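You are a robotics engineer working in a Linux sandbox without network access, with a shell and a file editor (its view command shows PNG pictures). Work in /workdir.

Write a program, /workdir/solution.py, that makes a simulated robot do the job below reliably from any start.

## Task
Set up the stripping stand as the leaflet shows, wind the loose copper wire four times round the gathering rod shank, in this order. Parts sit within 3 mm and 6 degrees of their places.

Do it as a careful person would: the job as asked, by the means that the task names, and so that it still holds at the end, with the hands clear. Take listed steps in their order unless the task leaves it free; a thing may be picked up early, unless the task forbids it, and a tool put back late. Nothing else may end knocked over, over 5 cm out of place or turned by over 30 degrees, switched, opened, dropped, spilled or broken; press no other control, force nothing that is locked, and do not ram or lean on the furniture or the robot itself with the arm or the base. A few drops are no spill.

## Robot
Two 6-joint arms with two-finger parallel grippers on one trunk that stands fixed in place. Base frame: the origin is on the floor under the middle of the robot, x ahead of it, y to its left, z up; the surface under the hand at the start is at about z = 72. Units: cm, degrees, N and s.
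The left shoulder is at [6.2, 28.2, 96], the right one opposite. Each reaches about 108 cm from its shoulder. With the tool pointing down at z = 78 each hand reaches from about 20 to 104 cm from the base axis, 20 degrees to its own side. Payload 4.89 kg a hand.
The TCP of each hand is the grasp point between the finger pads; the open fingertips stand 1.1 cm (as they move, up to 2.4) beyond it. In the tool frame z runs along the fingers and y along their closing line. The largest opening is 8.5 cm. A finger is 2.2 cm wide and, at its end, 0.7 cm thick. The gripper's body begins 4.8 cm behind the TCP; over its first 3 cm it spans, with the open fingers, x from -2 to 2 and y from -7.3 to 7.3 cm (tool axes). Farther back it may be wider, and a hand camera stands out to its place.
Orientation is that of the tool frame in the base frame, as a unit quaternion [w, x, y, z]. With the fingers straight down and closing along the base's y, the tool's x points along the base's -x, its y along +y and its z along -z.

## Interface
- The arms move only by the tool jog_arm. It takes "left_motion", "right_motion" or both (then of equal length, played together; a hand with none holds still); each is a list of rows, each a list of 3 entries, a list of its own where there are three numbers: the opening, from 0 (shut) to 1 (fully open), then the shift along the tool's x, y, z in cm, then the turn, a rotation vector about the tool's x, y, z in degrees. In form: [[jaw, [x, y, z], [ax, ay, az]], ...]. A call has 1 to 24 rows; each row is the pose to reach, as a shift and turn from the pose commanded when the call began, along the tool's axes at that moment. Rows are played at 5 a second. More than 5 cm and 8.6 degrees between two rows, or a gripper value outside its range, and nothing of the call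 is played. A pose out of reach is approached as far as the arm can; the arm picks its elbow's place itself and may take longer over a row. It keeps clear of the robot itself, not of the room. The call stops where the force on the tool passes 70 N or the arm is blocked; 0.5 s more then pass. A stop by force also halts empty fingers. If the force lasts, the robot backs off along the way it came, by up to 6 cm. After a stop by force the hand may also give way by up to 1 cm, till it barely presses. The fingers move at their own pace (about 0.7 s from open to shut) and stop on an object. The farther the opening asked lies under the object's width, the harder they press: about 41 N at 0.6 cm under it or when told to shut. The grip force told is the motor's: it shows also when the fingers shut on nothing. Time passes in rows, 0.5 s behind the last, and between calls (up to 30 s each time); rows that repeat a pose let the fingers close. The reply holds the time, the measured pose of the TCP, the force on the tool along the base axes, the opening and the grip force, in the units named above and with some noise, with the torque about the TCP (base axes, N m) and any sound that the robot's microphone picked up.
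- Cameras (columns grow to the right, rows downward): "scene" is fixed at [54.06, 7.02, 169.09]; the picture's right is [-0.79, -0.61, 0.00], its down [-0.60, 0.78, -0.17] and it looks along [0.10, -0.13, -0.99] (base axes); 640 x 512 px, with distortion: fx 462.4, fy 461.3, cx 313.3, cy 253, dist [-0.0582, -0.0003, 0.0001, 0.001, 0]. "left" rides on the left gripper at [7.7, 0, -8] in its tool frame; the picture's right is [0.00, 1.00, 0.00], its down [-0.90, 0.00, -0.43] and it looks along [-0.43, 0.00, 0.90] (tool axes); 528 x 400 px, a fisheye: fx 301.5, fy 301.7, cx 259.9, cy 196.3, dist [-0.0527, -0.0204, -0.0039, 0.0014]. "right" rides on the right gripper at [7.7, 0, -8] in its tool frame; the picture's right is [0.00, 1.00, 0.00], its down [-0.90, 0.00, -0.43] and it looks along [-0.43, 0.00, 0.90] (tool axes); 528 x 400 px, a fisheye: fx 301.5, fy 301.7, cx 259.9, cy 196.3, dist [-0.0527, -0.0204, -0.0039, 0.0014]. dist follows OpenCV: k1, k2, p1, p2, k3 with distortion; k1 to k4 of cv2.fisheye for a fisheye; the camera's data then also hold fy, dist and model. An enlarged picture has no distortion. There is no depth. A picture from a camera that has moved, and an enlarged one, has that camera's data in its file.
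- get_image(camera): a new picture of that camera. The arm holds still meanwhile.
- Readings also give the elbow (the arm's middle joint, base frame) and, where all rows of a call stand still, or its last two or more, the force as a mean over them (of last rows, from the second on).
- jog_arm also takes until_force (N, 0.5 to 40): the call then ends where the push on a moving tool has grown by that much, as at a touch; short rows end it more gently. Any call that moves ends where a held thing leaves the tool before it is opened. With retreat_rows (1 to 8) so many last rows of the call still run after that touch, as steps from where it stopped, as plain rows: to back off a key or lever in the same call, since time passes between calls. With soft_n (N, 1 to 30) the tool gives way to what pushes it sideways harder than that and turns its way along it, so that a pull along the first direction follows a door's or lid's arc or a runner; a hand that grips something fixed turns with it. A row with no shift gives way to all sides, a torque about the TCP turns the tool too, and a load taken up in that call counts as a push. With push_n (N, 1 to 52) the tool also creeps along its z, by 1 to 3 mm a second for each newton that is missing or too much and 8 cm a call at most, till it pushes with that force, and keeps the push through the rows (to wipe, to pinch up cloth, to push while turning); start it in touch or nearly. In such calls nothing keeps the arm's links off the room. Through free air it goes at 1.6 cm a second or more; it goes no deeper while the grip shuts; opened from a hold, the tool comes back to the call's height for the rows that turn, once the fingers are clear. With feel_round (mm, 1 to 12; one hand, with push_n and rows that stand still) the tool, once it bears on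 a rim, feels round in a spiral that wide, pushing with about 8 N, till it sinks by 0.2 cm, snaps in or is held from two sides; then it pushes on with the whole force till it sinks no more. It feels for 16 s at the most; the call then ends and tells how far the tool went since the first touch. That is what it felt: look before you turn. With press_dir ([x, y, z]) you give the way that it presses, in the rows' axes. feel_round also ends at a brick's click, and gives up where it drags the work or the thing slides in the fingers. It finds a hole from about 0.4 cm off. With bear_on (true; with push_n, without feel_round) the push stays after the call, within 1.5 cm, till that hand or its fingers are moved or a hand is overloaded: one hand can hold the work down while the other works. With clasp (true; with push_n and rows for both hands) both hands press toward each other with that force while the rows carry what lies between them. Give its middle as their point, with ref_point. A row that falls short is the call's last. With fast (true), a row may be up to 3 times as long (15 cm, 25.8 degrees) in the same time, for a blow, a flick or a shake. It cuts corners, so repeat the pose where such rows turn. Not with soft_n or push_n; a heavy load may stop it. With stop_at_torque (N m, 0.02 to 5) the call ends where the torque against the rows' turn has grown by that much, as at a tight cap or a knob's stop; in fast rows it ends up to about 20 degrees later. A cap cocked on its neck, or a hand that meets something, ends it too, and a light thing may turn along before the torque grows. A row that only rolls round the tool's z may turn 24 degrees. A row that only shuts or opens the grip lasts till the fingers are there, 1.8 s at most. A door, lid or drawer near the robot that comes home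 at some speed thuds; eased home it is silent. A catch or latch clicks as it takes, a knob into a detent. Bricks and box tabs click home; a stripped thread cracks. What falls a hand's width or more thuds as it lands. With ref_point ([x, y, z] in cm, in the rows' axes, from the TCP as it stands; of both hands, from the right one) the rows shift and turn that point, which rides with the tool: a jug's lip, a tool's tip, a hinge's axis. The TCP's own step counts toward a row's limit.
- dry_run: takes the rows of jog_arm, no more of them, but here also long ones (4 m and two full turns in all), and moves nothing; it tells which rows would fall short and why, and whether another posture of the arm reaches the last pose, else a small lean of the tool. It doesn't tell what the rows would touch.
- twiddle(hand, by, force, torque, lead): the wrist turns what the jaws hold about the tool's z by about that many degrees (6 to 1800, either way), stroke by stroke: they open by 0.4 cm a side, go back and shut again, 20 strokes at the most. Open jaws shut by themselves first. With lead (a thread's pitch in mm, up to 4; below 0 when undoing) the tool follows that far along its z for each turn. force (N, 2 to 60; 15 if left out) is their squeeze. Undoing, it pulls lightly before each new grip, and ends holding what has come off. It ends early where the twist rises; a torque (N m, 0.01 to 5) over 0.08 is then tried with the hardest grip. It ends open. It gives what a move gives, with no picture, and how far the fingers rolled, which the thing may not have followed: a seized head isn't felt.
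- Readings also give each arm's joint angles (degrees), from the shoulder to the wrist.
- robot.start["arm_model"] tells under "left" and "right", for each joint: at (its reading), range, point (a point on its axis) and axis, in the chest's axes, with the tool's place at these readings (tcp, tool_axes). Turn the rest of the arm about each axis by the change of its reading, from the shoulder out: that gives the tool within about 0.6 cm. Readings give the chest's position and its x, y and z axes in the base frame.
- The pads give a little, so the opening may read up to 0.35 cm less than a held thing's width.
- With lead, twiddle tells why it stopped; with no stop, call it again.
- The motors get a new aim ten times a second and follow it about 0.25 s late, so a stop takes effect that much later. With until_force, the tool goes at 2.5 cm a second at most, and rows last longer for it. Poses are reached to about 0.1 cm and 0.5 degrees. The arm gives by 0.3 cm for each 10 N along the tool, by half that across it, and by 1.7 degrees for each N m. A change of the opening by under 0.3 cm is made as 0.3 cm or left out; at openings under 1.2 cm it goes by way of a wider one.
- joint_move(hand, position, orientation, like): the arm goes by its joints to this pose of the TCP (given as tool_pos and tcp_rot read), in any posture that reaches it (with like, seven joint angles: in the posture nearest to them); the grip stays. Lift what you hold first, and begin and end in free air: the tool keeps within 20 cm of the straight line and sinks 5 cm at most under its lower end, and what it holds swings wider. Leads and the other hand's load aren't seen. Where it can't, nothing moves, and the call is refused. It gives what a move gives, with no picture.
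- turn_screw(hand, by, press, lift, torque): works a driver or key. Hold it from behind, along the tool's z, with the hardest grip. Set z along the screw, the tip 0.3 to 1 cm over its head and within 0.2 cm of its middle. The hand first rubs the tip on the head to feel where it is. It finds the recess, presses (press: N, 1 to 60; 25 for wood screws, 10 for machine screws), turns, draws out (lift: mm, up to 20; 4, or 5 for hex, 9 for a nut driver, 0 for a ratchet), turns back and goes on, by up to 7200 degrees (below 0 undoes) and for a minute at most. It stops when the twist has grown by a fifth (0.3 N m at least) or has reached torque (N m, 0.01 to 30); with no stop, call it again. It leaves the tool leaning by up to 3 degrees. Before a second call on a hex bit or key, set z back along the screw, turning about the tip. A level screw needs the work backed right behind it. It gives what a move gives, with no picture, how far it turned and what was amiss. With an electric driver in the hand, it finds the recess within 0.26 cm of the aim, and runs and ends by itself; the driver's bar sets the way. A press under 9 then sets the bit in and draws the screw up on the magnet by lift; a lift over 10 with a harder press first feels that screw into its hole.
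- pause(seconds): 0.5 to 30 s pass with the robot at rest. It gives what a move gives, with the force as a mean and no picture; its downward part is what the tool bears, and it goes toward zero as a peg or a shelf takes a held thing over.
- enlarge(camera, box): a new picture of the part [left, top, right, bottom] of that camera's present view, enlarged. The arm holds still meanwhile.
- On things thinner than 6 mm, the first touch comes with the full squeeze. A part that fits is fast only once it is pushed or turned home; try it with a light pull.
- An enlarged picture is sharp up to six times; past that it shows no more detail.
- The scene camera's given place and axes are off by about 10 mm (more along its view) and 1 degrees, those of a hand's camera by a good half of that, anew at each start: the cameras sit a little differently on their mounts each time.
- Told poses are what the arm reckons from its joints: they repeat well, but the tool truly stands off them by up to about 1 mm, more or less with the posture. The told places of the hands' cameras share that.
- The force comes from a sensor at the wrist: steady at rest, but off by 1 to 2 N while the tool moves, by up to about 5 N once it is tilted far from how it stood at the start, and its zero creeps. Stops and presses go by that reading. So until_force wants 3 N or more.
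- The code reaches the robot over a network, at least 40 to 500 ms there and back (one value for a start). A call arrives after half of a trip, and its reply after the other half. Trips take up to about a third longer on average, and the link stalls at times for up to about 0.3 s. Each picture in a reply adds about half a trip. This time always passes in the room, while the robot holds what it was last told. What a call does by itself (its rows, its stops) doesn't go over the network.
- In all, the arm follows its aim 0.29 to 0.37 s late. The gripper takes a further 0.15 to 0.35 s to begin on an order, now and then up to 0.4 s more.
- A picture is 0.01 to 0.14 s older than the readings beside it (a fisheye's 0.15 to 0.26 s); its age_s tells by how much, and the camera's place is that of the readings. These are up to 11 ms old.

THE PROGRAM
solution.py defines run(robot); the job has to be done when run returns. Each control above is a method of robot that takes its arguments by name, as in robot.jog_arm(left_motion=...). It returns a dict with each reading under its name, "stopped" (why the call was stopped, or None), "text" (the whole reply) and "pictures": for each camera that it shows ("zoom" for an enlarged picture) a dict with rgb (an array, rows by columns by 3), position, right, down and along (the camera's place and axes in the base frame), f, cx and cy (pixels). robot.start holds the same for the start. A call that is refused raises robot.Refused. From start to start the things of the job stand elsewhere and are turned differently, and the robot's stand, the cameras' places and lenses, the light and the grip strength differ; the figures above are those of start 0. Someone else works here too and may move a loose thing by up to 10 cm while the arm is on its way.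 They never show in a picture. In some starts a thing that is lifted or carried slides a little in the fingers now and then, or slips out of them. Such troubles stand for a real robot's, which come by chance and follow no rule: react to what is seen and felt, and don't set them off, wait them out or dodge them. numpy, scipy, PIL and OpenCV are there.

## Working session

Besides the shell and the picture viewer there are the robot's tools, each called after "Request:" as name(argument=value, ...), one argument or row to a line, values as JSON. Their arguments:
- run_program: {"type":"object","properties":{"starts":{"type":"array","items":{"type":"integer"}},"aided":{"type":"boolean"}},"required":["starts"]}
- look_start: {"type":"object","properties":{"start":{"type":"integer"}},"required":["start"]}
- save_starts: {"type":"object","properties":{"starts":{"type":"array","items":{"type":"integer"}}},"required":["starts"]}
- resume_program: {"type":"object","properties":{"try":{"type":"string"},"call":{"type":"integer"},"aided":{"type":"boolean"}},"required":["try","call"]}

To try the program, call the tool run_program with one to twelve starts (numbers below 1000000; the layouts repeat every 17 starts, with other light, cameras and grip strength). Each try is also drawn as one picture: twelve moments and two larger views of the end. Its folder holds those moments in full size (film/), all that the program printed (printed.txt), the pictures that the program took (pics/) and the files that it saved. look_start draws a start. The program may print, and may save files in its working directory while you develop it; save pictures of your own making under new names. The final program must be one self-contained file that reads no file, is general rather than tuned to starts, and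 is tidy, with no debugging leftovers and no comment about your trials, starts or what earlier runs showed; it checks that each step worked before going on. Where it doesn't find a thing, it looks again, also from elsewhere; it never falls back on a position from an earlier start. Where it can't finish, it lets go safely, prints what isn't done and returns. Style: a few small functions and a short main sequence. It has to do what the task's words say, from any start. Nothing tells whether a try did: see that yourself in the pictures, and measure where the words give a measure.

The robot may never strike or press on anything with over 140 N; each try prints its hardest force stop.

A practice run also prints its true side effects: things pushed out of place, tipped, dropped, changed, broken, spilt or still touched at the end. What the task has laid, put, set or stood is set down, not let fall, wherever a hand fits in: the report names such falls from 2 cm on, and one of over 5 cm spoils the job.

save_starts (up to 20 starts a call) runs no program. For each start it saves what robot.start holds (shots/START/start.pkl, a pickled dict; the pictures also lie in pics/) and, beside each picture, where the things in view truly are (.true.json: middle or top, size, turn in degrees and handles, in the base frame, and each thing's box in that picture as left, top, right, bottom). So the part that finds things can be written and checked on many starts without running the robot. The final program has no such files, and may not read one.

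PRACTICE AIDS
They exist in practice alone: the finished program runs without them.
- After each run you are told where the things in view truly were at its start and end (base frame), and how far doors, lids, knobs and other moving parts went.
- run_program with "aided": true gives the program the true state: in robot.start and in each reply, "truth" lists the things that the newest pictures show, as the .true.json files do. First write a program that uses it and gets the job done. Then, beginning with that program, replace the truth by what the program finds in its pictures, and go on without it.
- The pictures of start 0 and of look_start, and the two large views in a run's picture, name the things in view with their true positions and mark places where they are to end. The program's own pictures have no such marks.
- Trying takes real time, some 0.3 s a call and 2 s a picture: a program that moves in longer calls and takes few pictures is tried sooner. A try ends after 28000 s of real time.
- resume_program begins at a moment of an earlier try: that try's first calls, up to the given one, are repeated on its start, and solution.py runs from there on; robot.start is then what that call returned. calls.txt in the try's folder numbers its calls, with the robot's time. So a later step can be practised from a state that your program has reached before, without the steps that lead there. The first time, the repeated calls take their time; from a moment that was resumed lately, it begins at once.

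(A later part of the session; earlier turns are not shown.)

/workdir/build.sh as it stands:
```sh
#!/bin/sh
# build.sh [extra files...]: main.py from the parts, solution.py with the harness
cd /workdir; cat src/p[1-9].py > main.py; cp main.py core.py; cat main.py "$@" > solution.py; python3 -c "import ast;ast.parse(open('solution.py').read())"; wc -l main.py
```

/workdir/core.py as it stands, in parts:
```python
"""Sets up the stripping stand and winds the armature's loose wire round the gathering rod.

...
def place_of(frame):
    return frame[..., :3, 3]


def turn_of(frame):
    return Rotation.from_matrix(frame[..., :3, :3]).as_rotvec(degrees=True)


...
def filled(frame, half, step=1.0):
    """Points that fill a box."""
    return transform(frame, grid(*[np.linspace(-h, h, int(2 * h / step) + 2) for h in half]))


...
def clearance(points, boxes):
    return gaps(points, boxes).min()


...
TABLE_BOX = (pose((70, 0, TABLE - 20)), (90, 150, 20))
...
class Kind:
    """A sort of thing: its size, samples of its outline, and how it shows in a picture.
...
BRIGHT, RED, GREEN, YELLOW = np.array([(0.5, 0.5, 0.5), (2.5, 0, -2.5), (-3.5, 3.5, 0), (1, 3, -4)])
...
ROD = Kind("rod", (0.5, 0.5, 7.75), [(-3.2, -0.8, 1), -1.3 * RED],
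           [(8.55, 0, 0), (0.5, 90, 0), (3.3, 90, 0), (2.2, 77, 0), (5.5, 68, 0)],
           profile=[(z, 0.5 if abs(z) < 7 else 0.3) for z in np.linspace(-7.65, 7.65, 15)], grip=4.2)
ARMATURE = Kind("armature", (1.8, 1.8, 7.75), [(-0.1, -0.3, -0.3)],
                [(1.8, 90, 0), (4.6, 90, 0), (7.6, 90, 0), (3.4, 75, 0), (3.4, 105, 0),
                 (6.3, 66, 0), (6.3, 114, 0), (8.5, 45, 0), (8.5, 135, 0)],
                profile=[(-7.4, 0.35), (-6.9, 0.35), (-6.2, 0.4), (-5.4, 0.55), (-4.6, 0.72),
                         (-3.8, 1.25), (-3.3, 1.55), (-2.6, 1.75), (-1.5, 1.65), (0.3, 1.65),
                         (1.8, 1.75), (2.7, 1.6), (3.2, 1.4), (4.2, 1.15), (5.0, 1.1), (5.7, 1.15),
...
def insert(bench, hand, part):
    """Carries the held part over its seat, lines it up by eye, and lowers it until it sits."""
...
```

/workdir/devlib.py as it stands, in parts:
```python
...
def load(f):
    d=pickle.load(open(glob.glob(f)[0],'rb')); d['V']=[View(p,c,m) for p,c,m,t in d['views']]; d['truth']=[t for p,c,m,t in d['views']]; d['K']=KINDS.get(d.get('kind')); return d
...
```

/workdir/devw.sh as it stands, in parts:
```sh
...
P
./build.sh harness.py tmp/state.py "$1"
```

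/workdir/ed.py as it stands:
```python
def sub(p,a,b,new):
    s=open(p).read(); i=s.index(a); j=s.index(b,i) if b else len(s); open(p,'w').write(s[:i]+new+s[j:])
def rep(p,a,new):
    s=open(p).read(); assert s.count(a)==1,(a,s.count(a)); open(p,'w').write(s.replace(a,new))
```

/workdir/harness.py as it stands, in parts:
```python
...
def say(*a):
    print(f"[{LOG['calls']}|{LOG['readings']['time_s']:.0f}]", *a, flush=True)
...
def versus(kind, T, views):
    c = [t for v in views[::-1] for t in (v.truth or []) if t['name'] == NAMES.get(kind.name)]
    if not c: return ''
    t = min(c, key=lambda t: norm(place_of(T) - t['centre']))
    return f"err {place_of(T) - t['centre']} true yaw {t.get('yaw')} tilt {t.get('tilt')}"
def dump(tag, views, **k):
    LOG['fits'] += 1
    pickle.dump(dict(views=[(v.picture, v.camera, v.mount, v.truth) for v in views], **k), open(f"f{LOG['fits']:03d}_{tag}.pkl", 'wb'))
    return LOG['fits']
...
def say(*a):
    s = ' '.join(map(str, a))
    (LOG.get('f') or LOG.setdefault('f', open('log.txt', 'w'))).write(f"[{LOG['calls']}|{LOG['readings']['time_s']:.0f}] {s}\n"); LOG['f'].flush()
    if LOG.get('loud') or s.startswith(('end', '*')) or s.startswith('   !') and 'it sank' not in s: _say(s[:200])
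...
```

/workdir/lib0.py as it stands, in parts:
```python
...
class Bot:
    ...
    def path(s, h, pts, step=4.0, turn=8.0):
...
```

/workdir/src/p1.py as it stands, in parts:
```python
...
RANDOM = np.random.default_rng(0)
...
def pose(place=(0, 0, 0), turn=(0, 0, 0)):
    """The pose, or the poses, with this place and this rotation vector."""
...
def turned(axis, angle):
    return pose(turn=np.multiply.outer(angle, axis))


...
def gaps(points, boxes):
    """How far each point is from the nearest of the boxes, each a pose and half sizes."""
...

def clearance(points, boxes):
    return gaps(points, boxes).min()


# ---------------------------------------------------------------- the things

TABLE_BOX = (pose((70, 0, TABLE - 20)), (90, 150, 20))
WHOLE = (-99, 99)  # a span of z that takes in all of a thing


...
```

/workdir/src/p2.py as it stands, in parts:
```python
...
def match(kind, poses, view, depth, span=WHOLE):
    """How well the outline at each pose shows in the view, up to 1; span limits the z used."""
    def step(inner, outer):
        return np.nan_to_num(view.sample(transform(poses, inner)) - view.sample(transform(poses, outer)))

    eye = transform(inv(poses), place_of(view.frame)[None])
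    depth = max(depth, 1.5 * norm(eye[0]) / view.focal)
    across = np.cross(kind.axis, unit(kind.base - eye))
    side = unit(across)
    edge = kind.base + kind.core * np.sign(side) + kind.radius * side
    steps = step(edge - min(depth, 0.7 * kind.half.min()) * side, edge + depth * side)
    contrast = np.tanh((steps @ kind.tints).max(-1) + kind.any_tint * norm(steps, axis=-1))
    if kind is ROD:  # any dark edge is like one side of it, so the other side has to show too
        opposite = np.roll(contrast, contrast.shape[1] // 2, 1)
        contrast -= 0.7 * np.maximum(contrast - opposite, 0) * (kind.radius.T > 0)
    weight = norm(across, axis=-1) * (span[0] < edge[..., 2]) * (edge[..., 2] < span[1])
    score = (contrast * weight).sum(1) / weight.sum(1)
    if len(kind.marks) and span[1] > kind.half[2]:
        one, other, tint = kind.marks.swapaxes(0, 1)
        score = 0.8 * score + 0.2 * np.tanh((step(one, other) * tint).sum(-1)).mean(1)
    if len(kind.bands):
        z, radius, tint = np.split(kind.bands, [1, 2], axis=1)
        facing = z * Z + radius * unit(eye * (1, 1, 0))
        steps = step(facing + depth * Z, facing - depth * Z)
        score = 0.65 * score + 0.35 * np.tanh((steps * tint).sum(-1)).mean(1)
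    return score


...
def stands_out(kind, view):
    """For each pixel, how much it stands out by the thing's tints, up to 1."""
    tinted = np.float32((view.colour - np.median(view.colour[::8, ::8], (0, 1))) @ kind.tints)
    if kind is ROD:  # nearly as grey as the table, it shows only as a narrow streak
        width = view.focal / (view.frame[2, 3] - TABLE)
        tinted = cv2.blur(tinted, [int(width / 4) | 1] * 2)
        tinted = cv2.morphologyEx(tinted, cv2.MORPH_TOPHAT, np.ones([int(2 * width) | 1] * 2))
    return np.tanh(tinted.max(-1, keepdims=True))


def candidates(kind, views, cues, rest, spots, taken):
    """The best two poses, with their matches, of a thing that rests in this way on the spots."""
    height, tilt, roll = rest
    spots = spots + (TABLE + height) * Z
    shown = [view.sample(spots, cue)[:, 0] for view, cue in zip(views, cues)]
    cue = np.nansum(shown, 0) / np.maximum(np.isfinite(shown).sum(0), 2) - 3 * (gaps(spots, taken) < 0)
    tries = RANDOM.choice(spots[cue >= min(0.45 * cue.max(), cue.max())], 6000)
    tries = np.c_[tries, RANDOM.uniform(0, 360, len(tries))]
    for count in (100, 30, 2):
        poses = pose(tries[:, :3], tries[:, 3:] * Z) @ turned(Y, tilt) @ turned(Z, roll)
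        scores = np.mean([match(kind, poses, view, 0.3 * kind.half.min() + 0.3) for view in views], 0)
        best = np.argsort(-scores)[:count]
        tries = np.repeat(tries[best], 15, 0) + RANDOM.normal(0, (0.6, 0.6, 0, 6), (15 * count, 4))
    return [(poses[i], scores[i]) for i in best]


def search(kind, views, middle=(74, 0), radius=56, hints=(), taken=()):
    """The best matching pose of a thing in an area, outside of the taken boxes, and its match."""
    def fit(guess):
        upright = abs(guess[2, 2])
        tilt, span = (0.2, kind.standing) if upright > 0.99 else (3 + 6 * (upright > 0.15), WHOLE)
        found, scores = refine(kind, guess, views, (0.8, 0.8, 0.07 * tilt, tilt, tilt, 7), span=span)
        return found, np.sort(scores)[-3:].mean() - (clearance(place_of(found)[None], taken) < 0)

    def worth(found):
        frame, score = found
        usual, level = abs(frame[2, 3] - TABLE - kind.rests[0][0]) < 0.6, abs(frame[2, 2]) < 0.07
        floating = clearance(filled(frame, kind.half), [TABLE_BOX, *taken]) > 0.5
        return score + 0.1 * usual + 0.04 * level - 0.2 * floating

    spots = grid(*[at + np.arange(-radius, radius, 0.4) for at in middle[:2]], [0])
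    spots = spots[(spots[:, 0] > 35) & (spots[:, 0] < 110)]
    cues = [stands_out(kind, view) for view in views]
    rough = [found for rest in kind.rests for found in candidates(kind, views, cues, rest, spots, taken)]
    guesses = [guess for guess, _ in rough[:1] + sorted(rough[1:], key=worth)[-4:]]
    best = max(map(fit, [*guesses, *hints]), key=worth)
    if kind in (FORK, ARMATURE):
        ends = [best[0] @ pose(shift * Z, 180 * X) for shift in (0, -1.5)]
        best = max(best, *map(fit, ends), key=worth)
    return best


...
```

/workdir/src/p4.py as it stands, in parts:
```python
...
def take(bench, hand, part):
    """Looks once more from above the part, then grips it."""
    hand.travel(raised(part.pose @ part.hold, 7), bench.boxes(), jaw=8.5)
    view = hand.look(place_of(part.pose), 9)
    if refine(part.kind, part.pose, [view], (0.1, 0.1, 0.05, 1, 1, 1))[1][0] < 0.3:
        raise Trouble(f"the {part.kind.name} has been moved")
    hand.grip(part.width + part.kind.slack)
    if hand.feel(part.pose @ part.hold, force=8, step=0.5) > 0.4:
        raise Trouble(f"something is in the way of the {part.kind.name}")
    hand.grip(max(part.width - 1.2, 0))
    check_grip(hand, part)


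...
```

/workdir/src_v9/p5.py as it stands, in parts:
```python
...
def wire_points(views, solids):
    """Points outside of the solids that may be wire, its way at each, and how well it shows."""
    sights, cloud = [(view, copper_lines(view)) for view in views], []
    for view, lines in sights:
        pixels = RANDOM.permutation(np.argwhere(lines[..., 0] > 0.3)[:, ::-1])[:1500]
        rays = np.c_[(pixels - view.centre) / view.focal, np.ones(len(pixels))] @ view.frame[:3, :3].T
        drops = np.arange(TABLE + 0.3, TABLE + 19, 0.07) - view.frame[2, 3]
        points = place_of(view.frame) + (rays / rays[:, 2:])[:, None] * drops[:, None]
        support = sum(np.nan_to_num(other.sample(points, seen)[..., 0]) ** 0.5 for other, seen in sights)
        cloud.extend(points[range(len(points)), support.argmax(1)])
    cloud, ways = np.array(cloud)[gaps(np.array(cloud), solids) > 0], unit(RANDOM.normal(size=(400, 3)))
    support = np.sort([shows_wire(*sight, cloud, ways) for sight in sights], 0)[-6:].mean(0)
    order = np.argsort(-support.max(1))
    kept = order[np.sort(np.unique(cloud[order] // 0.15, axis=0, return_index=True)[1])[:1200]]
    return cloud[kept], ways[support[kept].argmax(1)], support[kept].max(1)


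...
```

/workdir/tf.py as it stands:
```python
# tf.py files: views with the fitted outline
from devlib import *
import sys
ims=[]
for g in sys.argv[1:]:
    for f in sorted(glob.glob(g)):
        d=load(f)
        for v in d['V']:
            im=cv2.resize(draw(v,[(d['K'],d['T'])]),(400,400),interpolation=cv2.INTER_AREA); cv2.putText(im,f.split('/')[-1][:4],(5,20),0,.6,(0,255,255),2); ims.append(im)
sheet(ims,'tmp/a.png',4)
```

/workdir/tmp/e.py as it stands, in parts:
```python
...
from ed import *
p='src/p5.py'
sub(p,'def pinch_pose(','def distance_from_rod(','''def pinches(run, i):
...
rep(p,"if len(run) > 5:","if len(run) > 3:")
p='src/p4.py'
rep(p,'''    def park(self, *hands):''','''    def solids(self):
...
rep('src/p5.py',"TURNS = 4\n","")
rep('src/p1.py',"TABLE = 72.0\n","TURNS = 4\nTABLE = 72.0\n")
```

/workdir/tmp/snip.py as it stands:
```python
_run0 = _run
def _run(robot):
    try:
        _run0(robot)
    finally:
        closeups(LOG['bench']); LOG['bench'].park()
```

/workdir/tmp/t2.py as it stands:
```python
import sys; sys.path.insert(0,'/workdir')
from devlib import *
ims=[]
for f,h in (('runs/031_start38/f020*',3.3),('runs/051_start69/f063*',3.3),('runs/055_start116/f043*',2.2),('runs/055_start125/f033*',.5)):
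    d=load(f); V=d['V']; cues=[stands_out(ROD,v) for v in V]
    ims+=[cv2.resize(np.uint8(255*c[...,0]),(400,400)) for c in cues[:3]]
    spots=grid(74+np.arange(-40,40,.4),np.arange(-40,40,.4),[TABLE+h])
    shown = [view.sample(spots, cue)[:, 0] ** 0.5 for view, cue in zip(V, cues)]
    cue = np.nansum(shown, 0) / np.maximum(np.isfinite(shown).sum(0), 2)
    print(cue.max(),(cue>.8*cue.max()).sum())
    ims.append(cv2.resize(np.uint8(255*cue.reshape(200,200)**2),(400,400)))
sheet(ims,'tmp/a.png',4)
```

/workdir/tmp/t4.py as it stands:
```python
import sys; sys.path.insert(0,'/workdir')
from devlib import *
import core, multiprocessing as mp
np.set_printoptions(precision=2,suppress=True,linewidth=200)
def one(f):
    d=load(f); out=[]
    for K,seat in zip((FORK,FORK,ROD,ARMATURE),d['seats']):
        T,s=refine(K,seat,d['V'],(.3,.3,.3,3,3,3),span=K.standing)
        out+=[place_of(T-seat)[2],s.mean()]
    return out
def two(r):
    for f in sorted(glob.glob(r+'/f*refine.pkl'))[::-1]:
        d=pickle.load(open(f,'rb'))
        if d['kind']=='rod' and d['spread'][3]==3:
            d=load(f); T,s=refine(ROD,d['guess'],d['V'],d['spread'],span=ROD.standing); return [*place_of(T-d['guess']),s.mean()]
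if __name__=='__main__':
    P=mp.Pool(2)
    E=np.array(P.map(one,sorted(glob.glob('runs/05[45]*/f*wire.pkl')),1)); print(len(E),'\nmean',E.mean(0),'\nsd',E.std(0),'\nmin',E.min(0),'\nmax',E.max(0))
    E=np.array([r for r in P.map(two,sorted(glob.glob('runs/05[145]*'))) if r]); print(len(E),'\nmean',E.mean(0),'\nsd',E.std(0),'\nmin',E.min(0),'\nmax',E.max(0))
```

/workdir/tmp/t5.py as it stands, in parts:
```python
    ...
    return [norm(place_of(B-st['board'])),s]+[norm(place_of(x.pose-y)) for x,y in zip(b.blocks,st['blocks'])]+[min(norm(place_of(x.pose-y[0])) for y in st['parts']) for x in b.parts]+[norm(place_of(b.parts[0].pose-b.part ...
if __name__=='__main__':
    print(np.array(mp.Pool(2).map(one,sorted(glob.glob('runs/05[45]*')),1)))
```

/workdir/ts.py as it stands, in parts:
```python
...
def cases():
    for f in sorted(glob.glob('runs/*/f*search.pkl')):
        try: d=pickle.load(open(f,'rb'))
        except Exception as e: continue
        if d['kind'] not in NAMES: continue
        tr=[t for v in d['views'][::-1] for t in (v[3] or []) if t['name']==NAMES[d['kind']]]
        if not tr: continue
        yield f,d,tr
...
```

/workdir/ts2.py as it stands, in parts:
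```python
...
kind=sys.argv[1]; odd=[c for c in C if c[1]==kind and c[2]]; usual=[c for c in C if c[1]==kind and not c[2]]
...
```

```bash
cd /workdir && python3 - <<'E'
from devlib import *
for f in ('runs/018_start17/f040*','runs/031_start34/f025*'):
    d=load(f); print(len(d['a']),d['k'].keys())
from ed import *
rep('src/p2.py',"""        tinted = cv2.blur(tinted, [int(width / 4) | 1] * 2)
        tinted = cv2.morphologyEx(tinted, cv2.MORPH_TOPHAT, np.ones([int(2 * width) | 1] * 2))
""","""        for sieve, size in ((cv2.MORPH_OPEN, 0.55 * width), (cv2.MORPH_TOPHAT, 2 * width)):
            tinted = cv2.morphologyEx(tinted, sieve, np.ones([int(size) | 1] * 2))
""")
rep('src/p2.py',"sorted(rough[1:], key=worth)[-4:]","sorted(rough[1:], key=lambda found: found[1])[-5:]")
E
export OMP_NUM_THREADS=1 OPENBLAS_NUM_THREADS=1; ./build.sh; python3 ts2.py rod 40 10; sed -i 's/ \*\* 0.5 for/ for/; s/reshape(200,200)\*\*2/reshape(200,200)/' tmp/t2.py; python3 tmp/t2.py
```

```text
0 dict_keys(['hints', 'taken'])
4 dict_keys([])
1232 main.py
031_start38/f017 True 4 9.2 0.59 [74.8, 2.0, 75.1] 5
031_start38/f020 True 4 11.0 0.65 [75.0, -0.1, 75.3] 5
031_start38/f029 True 4 8.9 0.64 [75.0, 2.3, 75.3] 5
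031_start38/f032 True 4 9.8 0.63 [75.1, 1.2, 75.2] 5
051_start69/f063 True 4 9.8 0.57 [60.3, -7.9, 75.3] 5
055_start116/f043 True 4 31.3 0.46 [52.5, 9.4, 73.8] 5
055_start116/f046 True 4 25.3 0.71 [108.3, 6.5, 77.0] 5
055_start116/f048 True 4 36.7 0.55 [94.6, -23.0, 72.5] 5
055_start116/f054 True 4 17.5 0.56 [80.7, 29.1, 72.3] 5
055_start116/f057 True 4 42.4 0.53 [66.2, -26.6, 72.5] 5
055_start116/f061 True 4 14.8 0.56 [80.7, 26.4, 72.4] 5
055_start116/f064 True 4 17.4 0.56 [95.0, 25.1, 72.4] 5
055_start125/f033 True 4 30.1 0.64 [65.4, 2.5, 74.8] 5
38 bad 13 odd scores [0.76, 0.78, 0.77, 0.76, 0.76, 0.63, 0.7, 0.66, 0.68, 0.67, 0.68, 0.57, 0.83, 0.56] time 4.5
0.9784723520278931 199
0.9758659601211548 216
0.9861573576927185 155
0.9856430292129517 257
```

```bash
cd /workdir && python3 - <<'E'
from ed import *
rep('src/p2.py',"""        for sieve, size in ((cv2.MORPH_OPEN, 0.55 * width), (cv2.MORPH_TOPHAT, 2 * width)):
            tinted = cv2.morphologyEx(tinted, sieve, np.ones([int(size) | 1] * 2))
""","""        tinted = cv2.blur(tinted, [int(width / 2) | 1] * 2)
        tinted = cv2.morphologyEx(tinted, cv2.MORPH_TOPHAT, np.ones([int(2 * width) | 1] * 2))
""")
rep('src/p2.py',"sorted(rough[1:], key=lambda found: found[1])[-5:]","sorted(rough[1:], key=worth)[-5:]")
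sub('src/p2.py',"    if kind is ROD:  # any dark","    score = (contrast","""    weight = norm(across, axis=-1) * (span[0] < edge[..., 2]) * (edge[..., 2] < span[1])
    if kind is ROD:  # unlike a dark edge or a crack, it has two sides and two ends
        opposite, end = np.roll(contrast, contrast.shape[1] // 2, 1), kind.radius.T == 0
        contrast -= 0.7 * np.maximum(contrast - opposite, 0) * ~end
        weight *= 1 + 1.5 * end
""")
E
export OMP_NUM_THREADS=1 OPENBLAS_NUM_THREADS=1; ./build.sh; python3 ts2.py rod 40 10; python3 tf.py runs/018_start17/f040* runs/018_start17/f041* runs/031_start34/f025*; python3 - <<'E'
from devlib import *
np.set_printoptions(precision=2,suppress=True)
for f in ('runs/018_start17/f040*','runs/031_start34/f025*'):
    d=load(f); tk=d['k'].get('taken') or d['a'][3]
    print(place_of(d['T']),d['T'][:3,2],clearance(filled(d['T'],ARMATURE.half),[TABLE_BOX,*tk]))
print([ (o[0],o[4]) for o in pickle.load(open('tmp/cases.pkl','rb')) if o[1]=='armature' and o[2]])
E
```

```text
1233 main.py
031_start38/f041 True 4 6.8 0.64 [75.3, 4.9, 74.6] 5
055_start116/f043 True 4 27.2 0.6 [105.6, -4.2, 74.2] 6
055_start116/f059 True 4 36.7 0.63 [80.4, -24.5, 72.7] 5
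055_start116/f064 True 4 23.3 0.55 [66.8, -2.8, 80.5] 5
055_start125/f033 True 4 30.1 0.56 [65.3, 2.5, 74.9] 5
38 bad 5 odd scores [0.8, 0.78, 0.78, 0.8, 0.78, 0.78, 0.79, 0.78, 0.61, 0.63, 0.72, 0.72, 0.7, 0.7, 0.71, 0.73, 0.7, 0.66, 0.72, 0.61, 0.85, 0.73] time 4.7105263157894735Traceback (most recent call last):
  File "<stdin>", line 4, in <module>
IndexError: tuple index out of range
```

View /workdir/tmp/a.png

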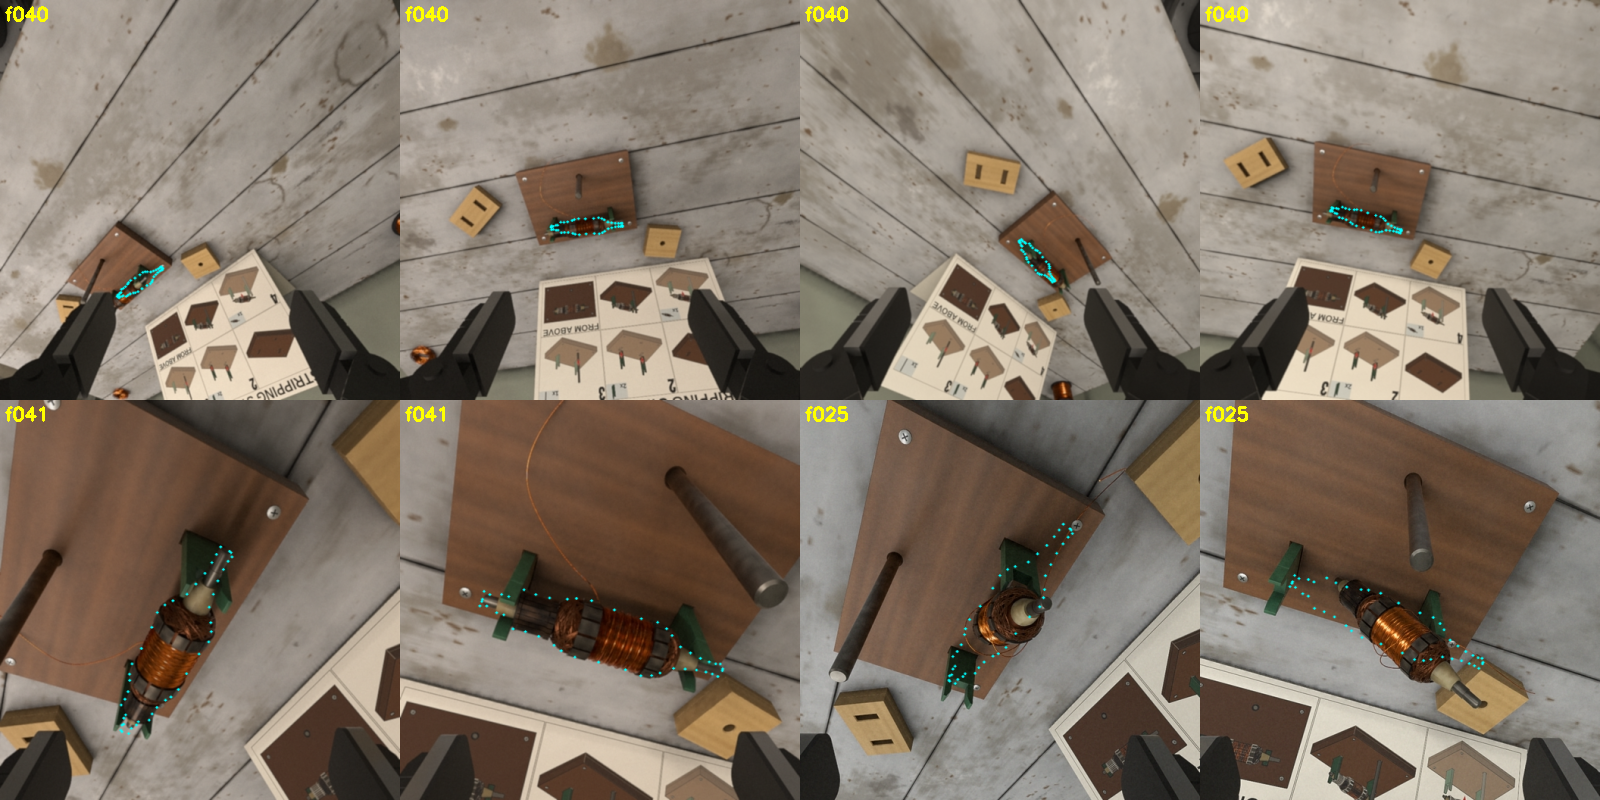

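```bash
cd /workdir && python3 - <<'E'
from ed import *
sub('src/p2.py',"    for count in (100, 30, 2):","    return [(poses[i]","""    for count, cell in ((150, 1), (40, 2), (3, 6)):
        poses = pose(tries[:, :3], tries[:, 3:] * Z) @ turned(Y, tilt) @ turned(Z, roll)
        scores = np.mean([match(kind, poses, view, 0.3 * kind.half.min() + 0.3 / cell) for view in views], 0)
        best = best_in_cells(tries[:, :2], scores, cell)[:count]
        tries = np.repeat(tries[best], 20, 0) + RANDOM.normal(0, (0.6, 0.6, 0, 6), (20 * len(best), 4)) / cell
""")
rep('src/p2.py','"""The best two poses,','"""The best few poses,')
rep('src/p1.py','''def clearance(points, boxes):
    return gaps(points, boxes).min()
''','''def clearance(points, boxes):
    return gaps(points, boxes).min()


def best_in_cells(points, scores, cell):
    """The numbers of the points that are the best in their cells of a grid, the best of all first."""
    order = np.argsort(-scores)
    return order[np.sort(np.unique(points[order] // cell, axis=0, return_index=True)[1])]
''')
sub('src/p5.py',"    order = np.argsort(-support.max(1))","    return cloud[kept]","    kept = best_in_cells(cloud, support.max(1), 0.15)[:1200]\n")
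E
cat > tmp/morecases.py <<'E'
C=[c for c in C if '018_start17/f04' not in c[0]]
if sys.argv[1]=='armature': C=C+[c for c in C if c[2]]*3
E
export OMP_NUM_THREADS=1 OPENBLAS_NUM_THREADS=1; ./build.sh; python3 ts2.py rod 40 10;  python3 ts2.py armature 60 5; python3 ts2.py fork 30 5
```

```text
1238 main.py
055_start116/f057 True 4 27.2 0.59 [105.6, -4.2, 74.2] 6
055_start116/f064 True 4 23.3 0.55 [66.8, -2.8, 80.5] 6
38 bad 2 odd scores [0.8, 0.78, 0.78, 0.8, 0.78, 0.78, 0.79, 0.78, 0.78, 0.61, 0.65, 0.71, 0.68, 0.72, 0.7, 0.7, 0.71, 0.73, 0.71, 0.72, 0.72, 0.88, 0.61, 0.85, 0.6] time 5.552631578947368
30 bad 0 odd scores [0.6, 0.51, 0.62, 0.53, 0.56, 0.53, 0.61, 0.5, 0.62, 0.53, 0.56, 0.53, 0.6, 0.5, 0.62, 0.53, 0.56, 0.53, 0.6, 0.51, 0.62, 0.53, 0.56, 0.53] time 8.366666666666667
019_start46/f055 True 4 1.5 0.49 [73.3, -12.7, 74.6] 4
52 bad 1 odd scores [0.84, 0.9, 0.46, 0.69, 0.7, 0.48, 0.69, 0.74, 0.69, 0.47, 0.69, 0.7, 0.67, 0.78, 0.7, 0.78, 0.85, 0.93, 0.7, 0.67, 0.79, 0.67, 0.78, 0.44, 0.63, 0.42, 0.63, 0.47, 0.63, 0.7, 0.64, 0.79, 0.68, 0.79, 0.67, 0.78, 0.67, 0.79, 0.7, 0.78, 0.62, 0.72, 0.93, 0.97, 0.73, 0.84] time 3.0961538461538463
```

```bash
cd /workdir && export OMP_NUM_THREADS=1 OPENBLAS_NUM_THREADS=1; python3 tmp/t3.py; python3 tmp/t4.py; python3 th.py rod 30 | grep -v "^0[35][13]"; python3 - <<'E'
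from ed import *
rep('src/p4.py',"(0.1, 0.1, 0.05, 1, 1, 1))[1][0] < 0.3:","(0.1, 0.1, 0.05, 1, 1, 1))[1][0] < 0.27:")
open('harness.py','a').write('''_fit_hold = fit_hold
def fit_hold(kind, guess, frame, side, own):
    global refine
    refine = _refine
    T, s = _fit_hold(kind, guess, frame, side, own)
    refine = spy_refine
    n = dump('refine', [side, own], kind=kind.name, guess=guess, spread=(0,) * 6, about=frame, span=None, T=T)
    say(f'  hold{n}', kind.name, f'{s:.2f}', 'moved', place_of(T - guess), turn_of(T @ inv(guess)).round(1), versus(kind, T, [side, own]))
    return T, s
''')
E
./build.sh harness.py tmp/snip.py
```

```text
[0.42]
[0.46]
17 mean [-0.03 -0.03 -0.17  0.63 -0.02 -0.03 -0.14  0.72  0.  ] sd [0.03 0.04 0.06 0.02 0.04 0.07 0.22 0.05 0.  ] min [-0.07 -0.11 -0.28  0.58 -0.12 -0.15 -0.79  0.64  0.  ] max [ 0.06  0.05 -0.04  0.67  0.04  0.09  0.12  0.8   0.  ]
13 mean [ 0.    0.01 -0.27  0.61  0.02  0.01 -0.27  0.68  1.  ] sd [0.04 0.05 0.03 0.02 0.05 0.08 0.3  0.06 0.  ] min [-0.07 -0.12 -0.36  0.55 -0.06 -0.13 -0.85  0.58  1.  ] max [ 0.08  0.08 -0.23  0.64  0.11  0.14  0.1   0.8   1.  ]
[[0.22 0.25 0.23 0.25 0.26 0.25 0.23 0.24 0.32 0.2  0.26 0.21 0.24 0.19
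  0.18 0.34 0.19 0.18 0.2  0.25 0.28 0.26 0.24 0.26]
 [0.2  0.25 0.31 0.28 0.33 0.26 0.24 0.32 0.34 0.2  0.34 0.27 0.27 0.22
  0.28 0.33 0.28 0.3  0.34 0.32 0.3  0.33 0.29 0.28]]
48 
mean [-0.09  0.75 -0.09  0.74 -0.13  0.68  0.1   0.65] 
sd [0.04 0.02 0.04 0.01 0.17 0.05 0.03 0.01] 
min [-0.19  0.72 -0.17  0.7  -0.81  0.57  0.04  0.61] 
max [-0.    0.78 -0.01  0.77  0.1   0.8   0.17  0.68]
33 
mean [0.02 0.01 0.06 0.9 ] 
sd [0.04 0.04 0.06 0.02] 
min [-0.02 -0.19 -0.26  0.84] 
max [0.21 0.06 0.15 0.94]
055_start125/f018 0.82 moved [ 3.43 -0.91 -3.54] 26 vs old [ 1.81 -0.03 -4.22] err None
055_start125/f020 0.86 moved [ 1.83 -1.26 -2.57] 24 vs old [ 1.11 -0.83 -2.29] err None
055_start125/f022 0.83 moved [ 2.12  1.61 -2.8 ] 25 vs old [ 2.74  1.98 -3.67] err None
055_start125/f024 0.79 moved [ 3.47  0.38 -1.04] 32 vs old [ 3.33  0.41 -2.93] err None
055_start125/f026 0.59 moved [ 4.27  0.41 -3.99] 43 vs old [ 4.28  0.55 -4.74] err None
055_start125/f042 0.94 moved [-2.8  -2.56  1.05] 39 vs old [-0.07 -0.05 -0.15] err None
41 mean [ 0.05  0.01 -0.02] rms [0.08 0.05 0.05] max [0.16 0.14 0.15]
41 mean [-0.07  0.04  0.19] rms [0.13 0.08 0.27] max [0.51 0.25 0.6 ]
1238 main.py
```

```bash
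cd /workdir && export OMP_NUM_THREADS=1 OPENBLAS_NUM_THREADS=1; python3 - <<'E'
from ed import *
rep('src/p2.py',"weight *= 1 + 1.5 * end\n","weight *= 1 + 1.5 * end * (span != kind.standing)\n")
E
./build.sh; cat > tmp/t6.py <<'E'
import sys; sys.path.insert(0,'/workdir')
from devlib import *
import core, multiprocessing as mp
np.set_printoptions(precision=3,suppress=True)
def mk(t,prof,top=99):
    K=Kind("rod",(0.5,0.5,7.75),t,ROD.rests,profile=prof); K.standing=(K.standing[0],top); return K
t0=[(-2,-.5,.5),-RED]; t1=ROD.tints.T; p0=[(z,.5) for z in np.linspace(-7.2,7.2,13)]; p1=[(z, 0.5 if abs(z) < 7 else 0.3) for z in np.linspace(-7.65, 7.65, 15)]; p2=[(-7.75,.33)]+p0
KS=[mk(t0,p0),mk(t1,p0),mk(t1,p1),mk(t1,p2),mk(t1,p1,7),mk(t1,p2,7.5)]
def one(f):
    d=load(f); c=[np.array(t['centre']) for tr in d['truth'] for t in tr or [] if t['name']=='gathering rod']
    if not c or 'seats' not in d: return
    out=[]
    for K in KS:
        core.ROD=K
        T,s=refine(K,d['seats'][2],d['V'],(.3,.3,.3,3,3,3),span=K.standing)
        out.append([*(place_of(T)-c[-1]),s.mean()])
    return out
if __name__=='__main__':
    R=np.array([r for r in mp.Pool(2).map(one,sorted(glob.glob('runs/0[45]*/f*wire.pkl'))[::2],1) if r]); print(len(R))
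    for E in R.swapaxes(0,1): print('mean',E.mean(0),'sd',E.std(0),'max xy',norm(E[:,:2],axis=1).max().round(2),'maxz',E[:,2].max().round(2),'min',E[:,3].min().round(2))
E
python3 tmp/t6.py
```

```text
1238 main.py
22
mean [ 0.     0.    -0.246  0.648] sd [0.041 0.039 0.071 0.024] max xy 0.12 maxz -0.13 min 0.59
mean [-0.002  0.001 -0.25   0.751] sd [0.039 0.04  0.066 0.029] max xy 0.12 maxz -0.11 min 0.69
mean [ 0.     0.002 -0.087  0.707] sd [0.045 0.042 0.236 0.046] max xy 0.11 maxz 0.28 min 0.62
mean [-0.001 -0.01  -0.11   0.746] sd [0.042 0.052 0.175 0.051] max xy 0.18 maxz 0.11 min 0.63
mean [-0.003  0.001  0.045  0.813] sd [0.042 0.045 0.162 0.041] max xy 0.12 maxz 0.38 min 0.7
mean [ 0.001 -0.008 -0.179  0.813] sd [0.042 0.041 0.21  0.038] max xy 0.12 maxz 0.24 min 0.71
```

```bash
cd /workdir && ./build.sh harness.py tmp/snip.py && cp -r src src_v10
```

```text
1238 main.py
```

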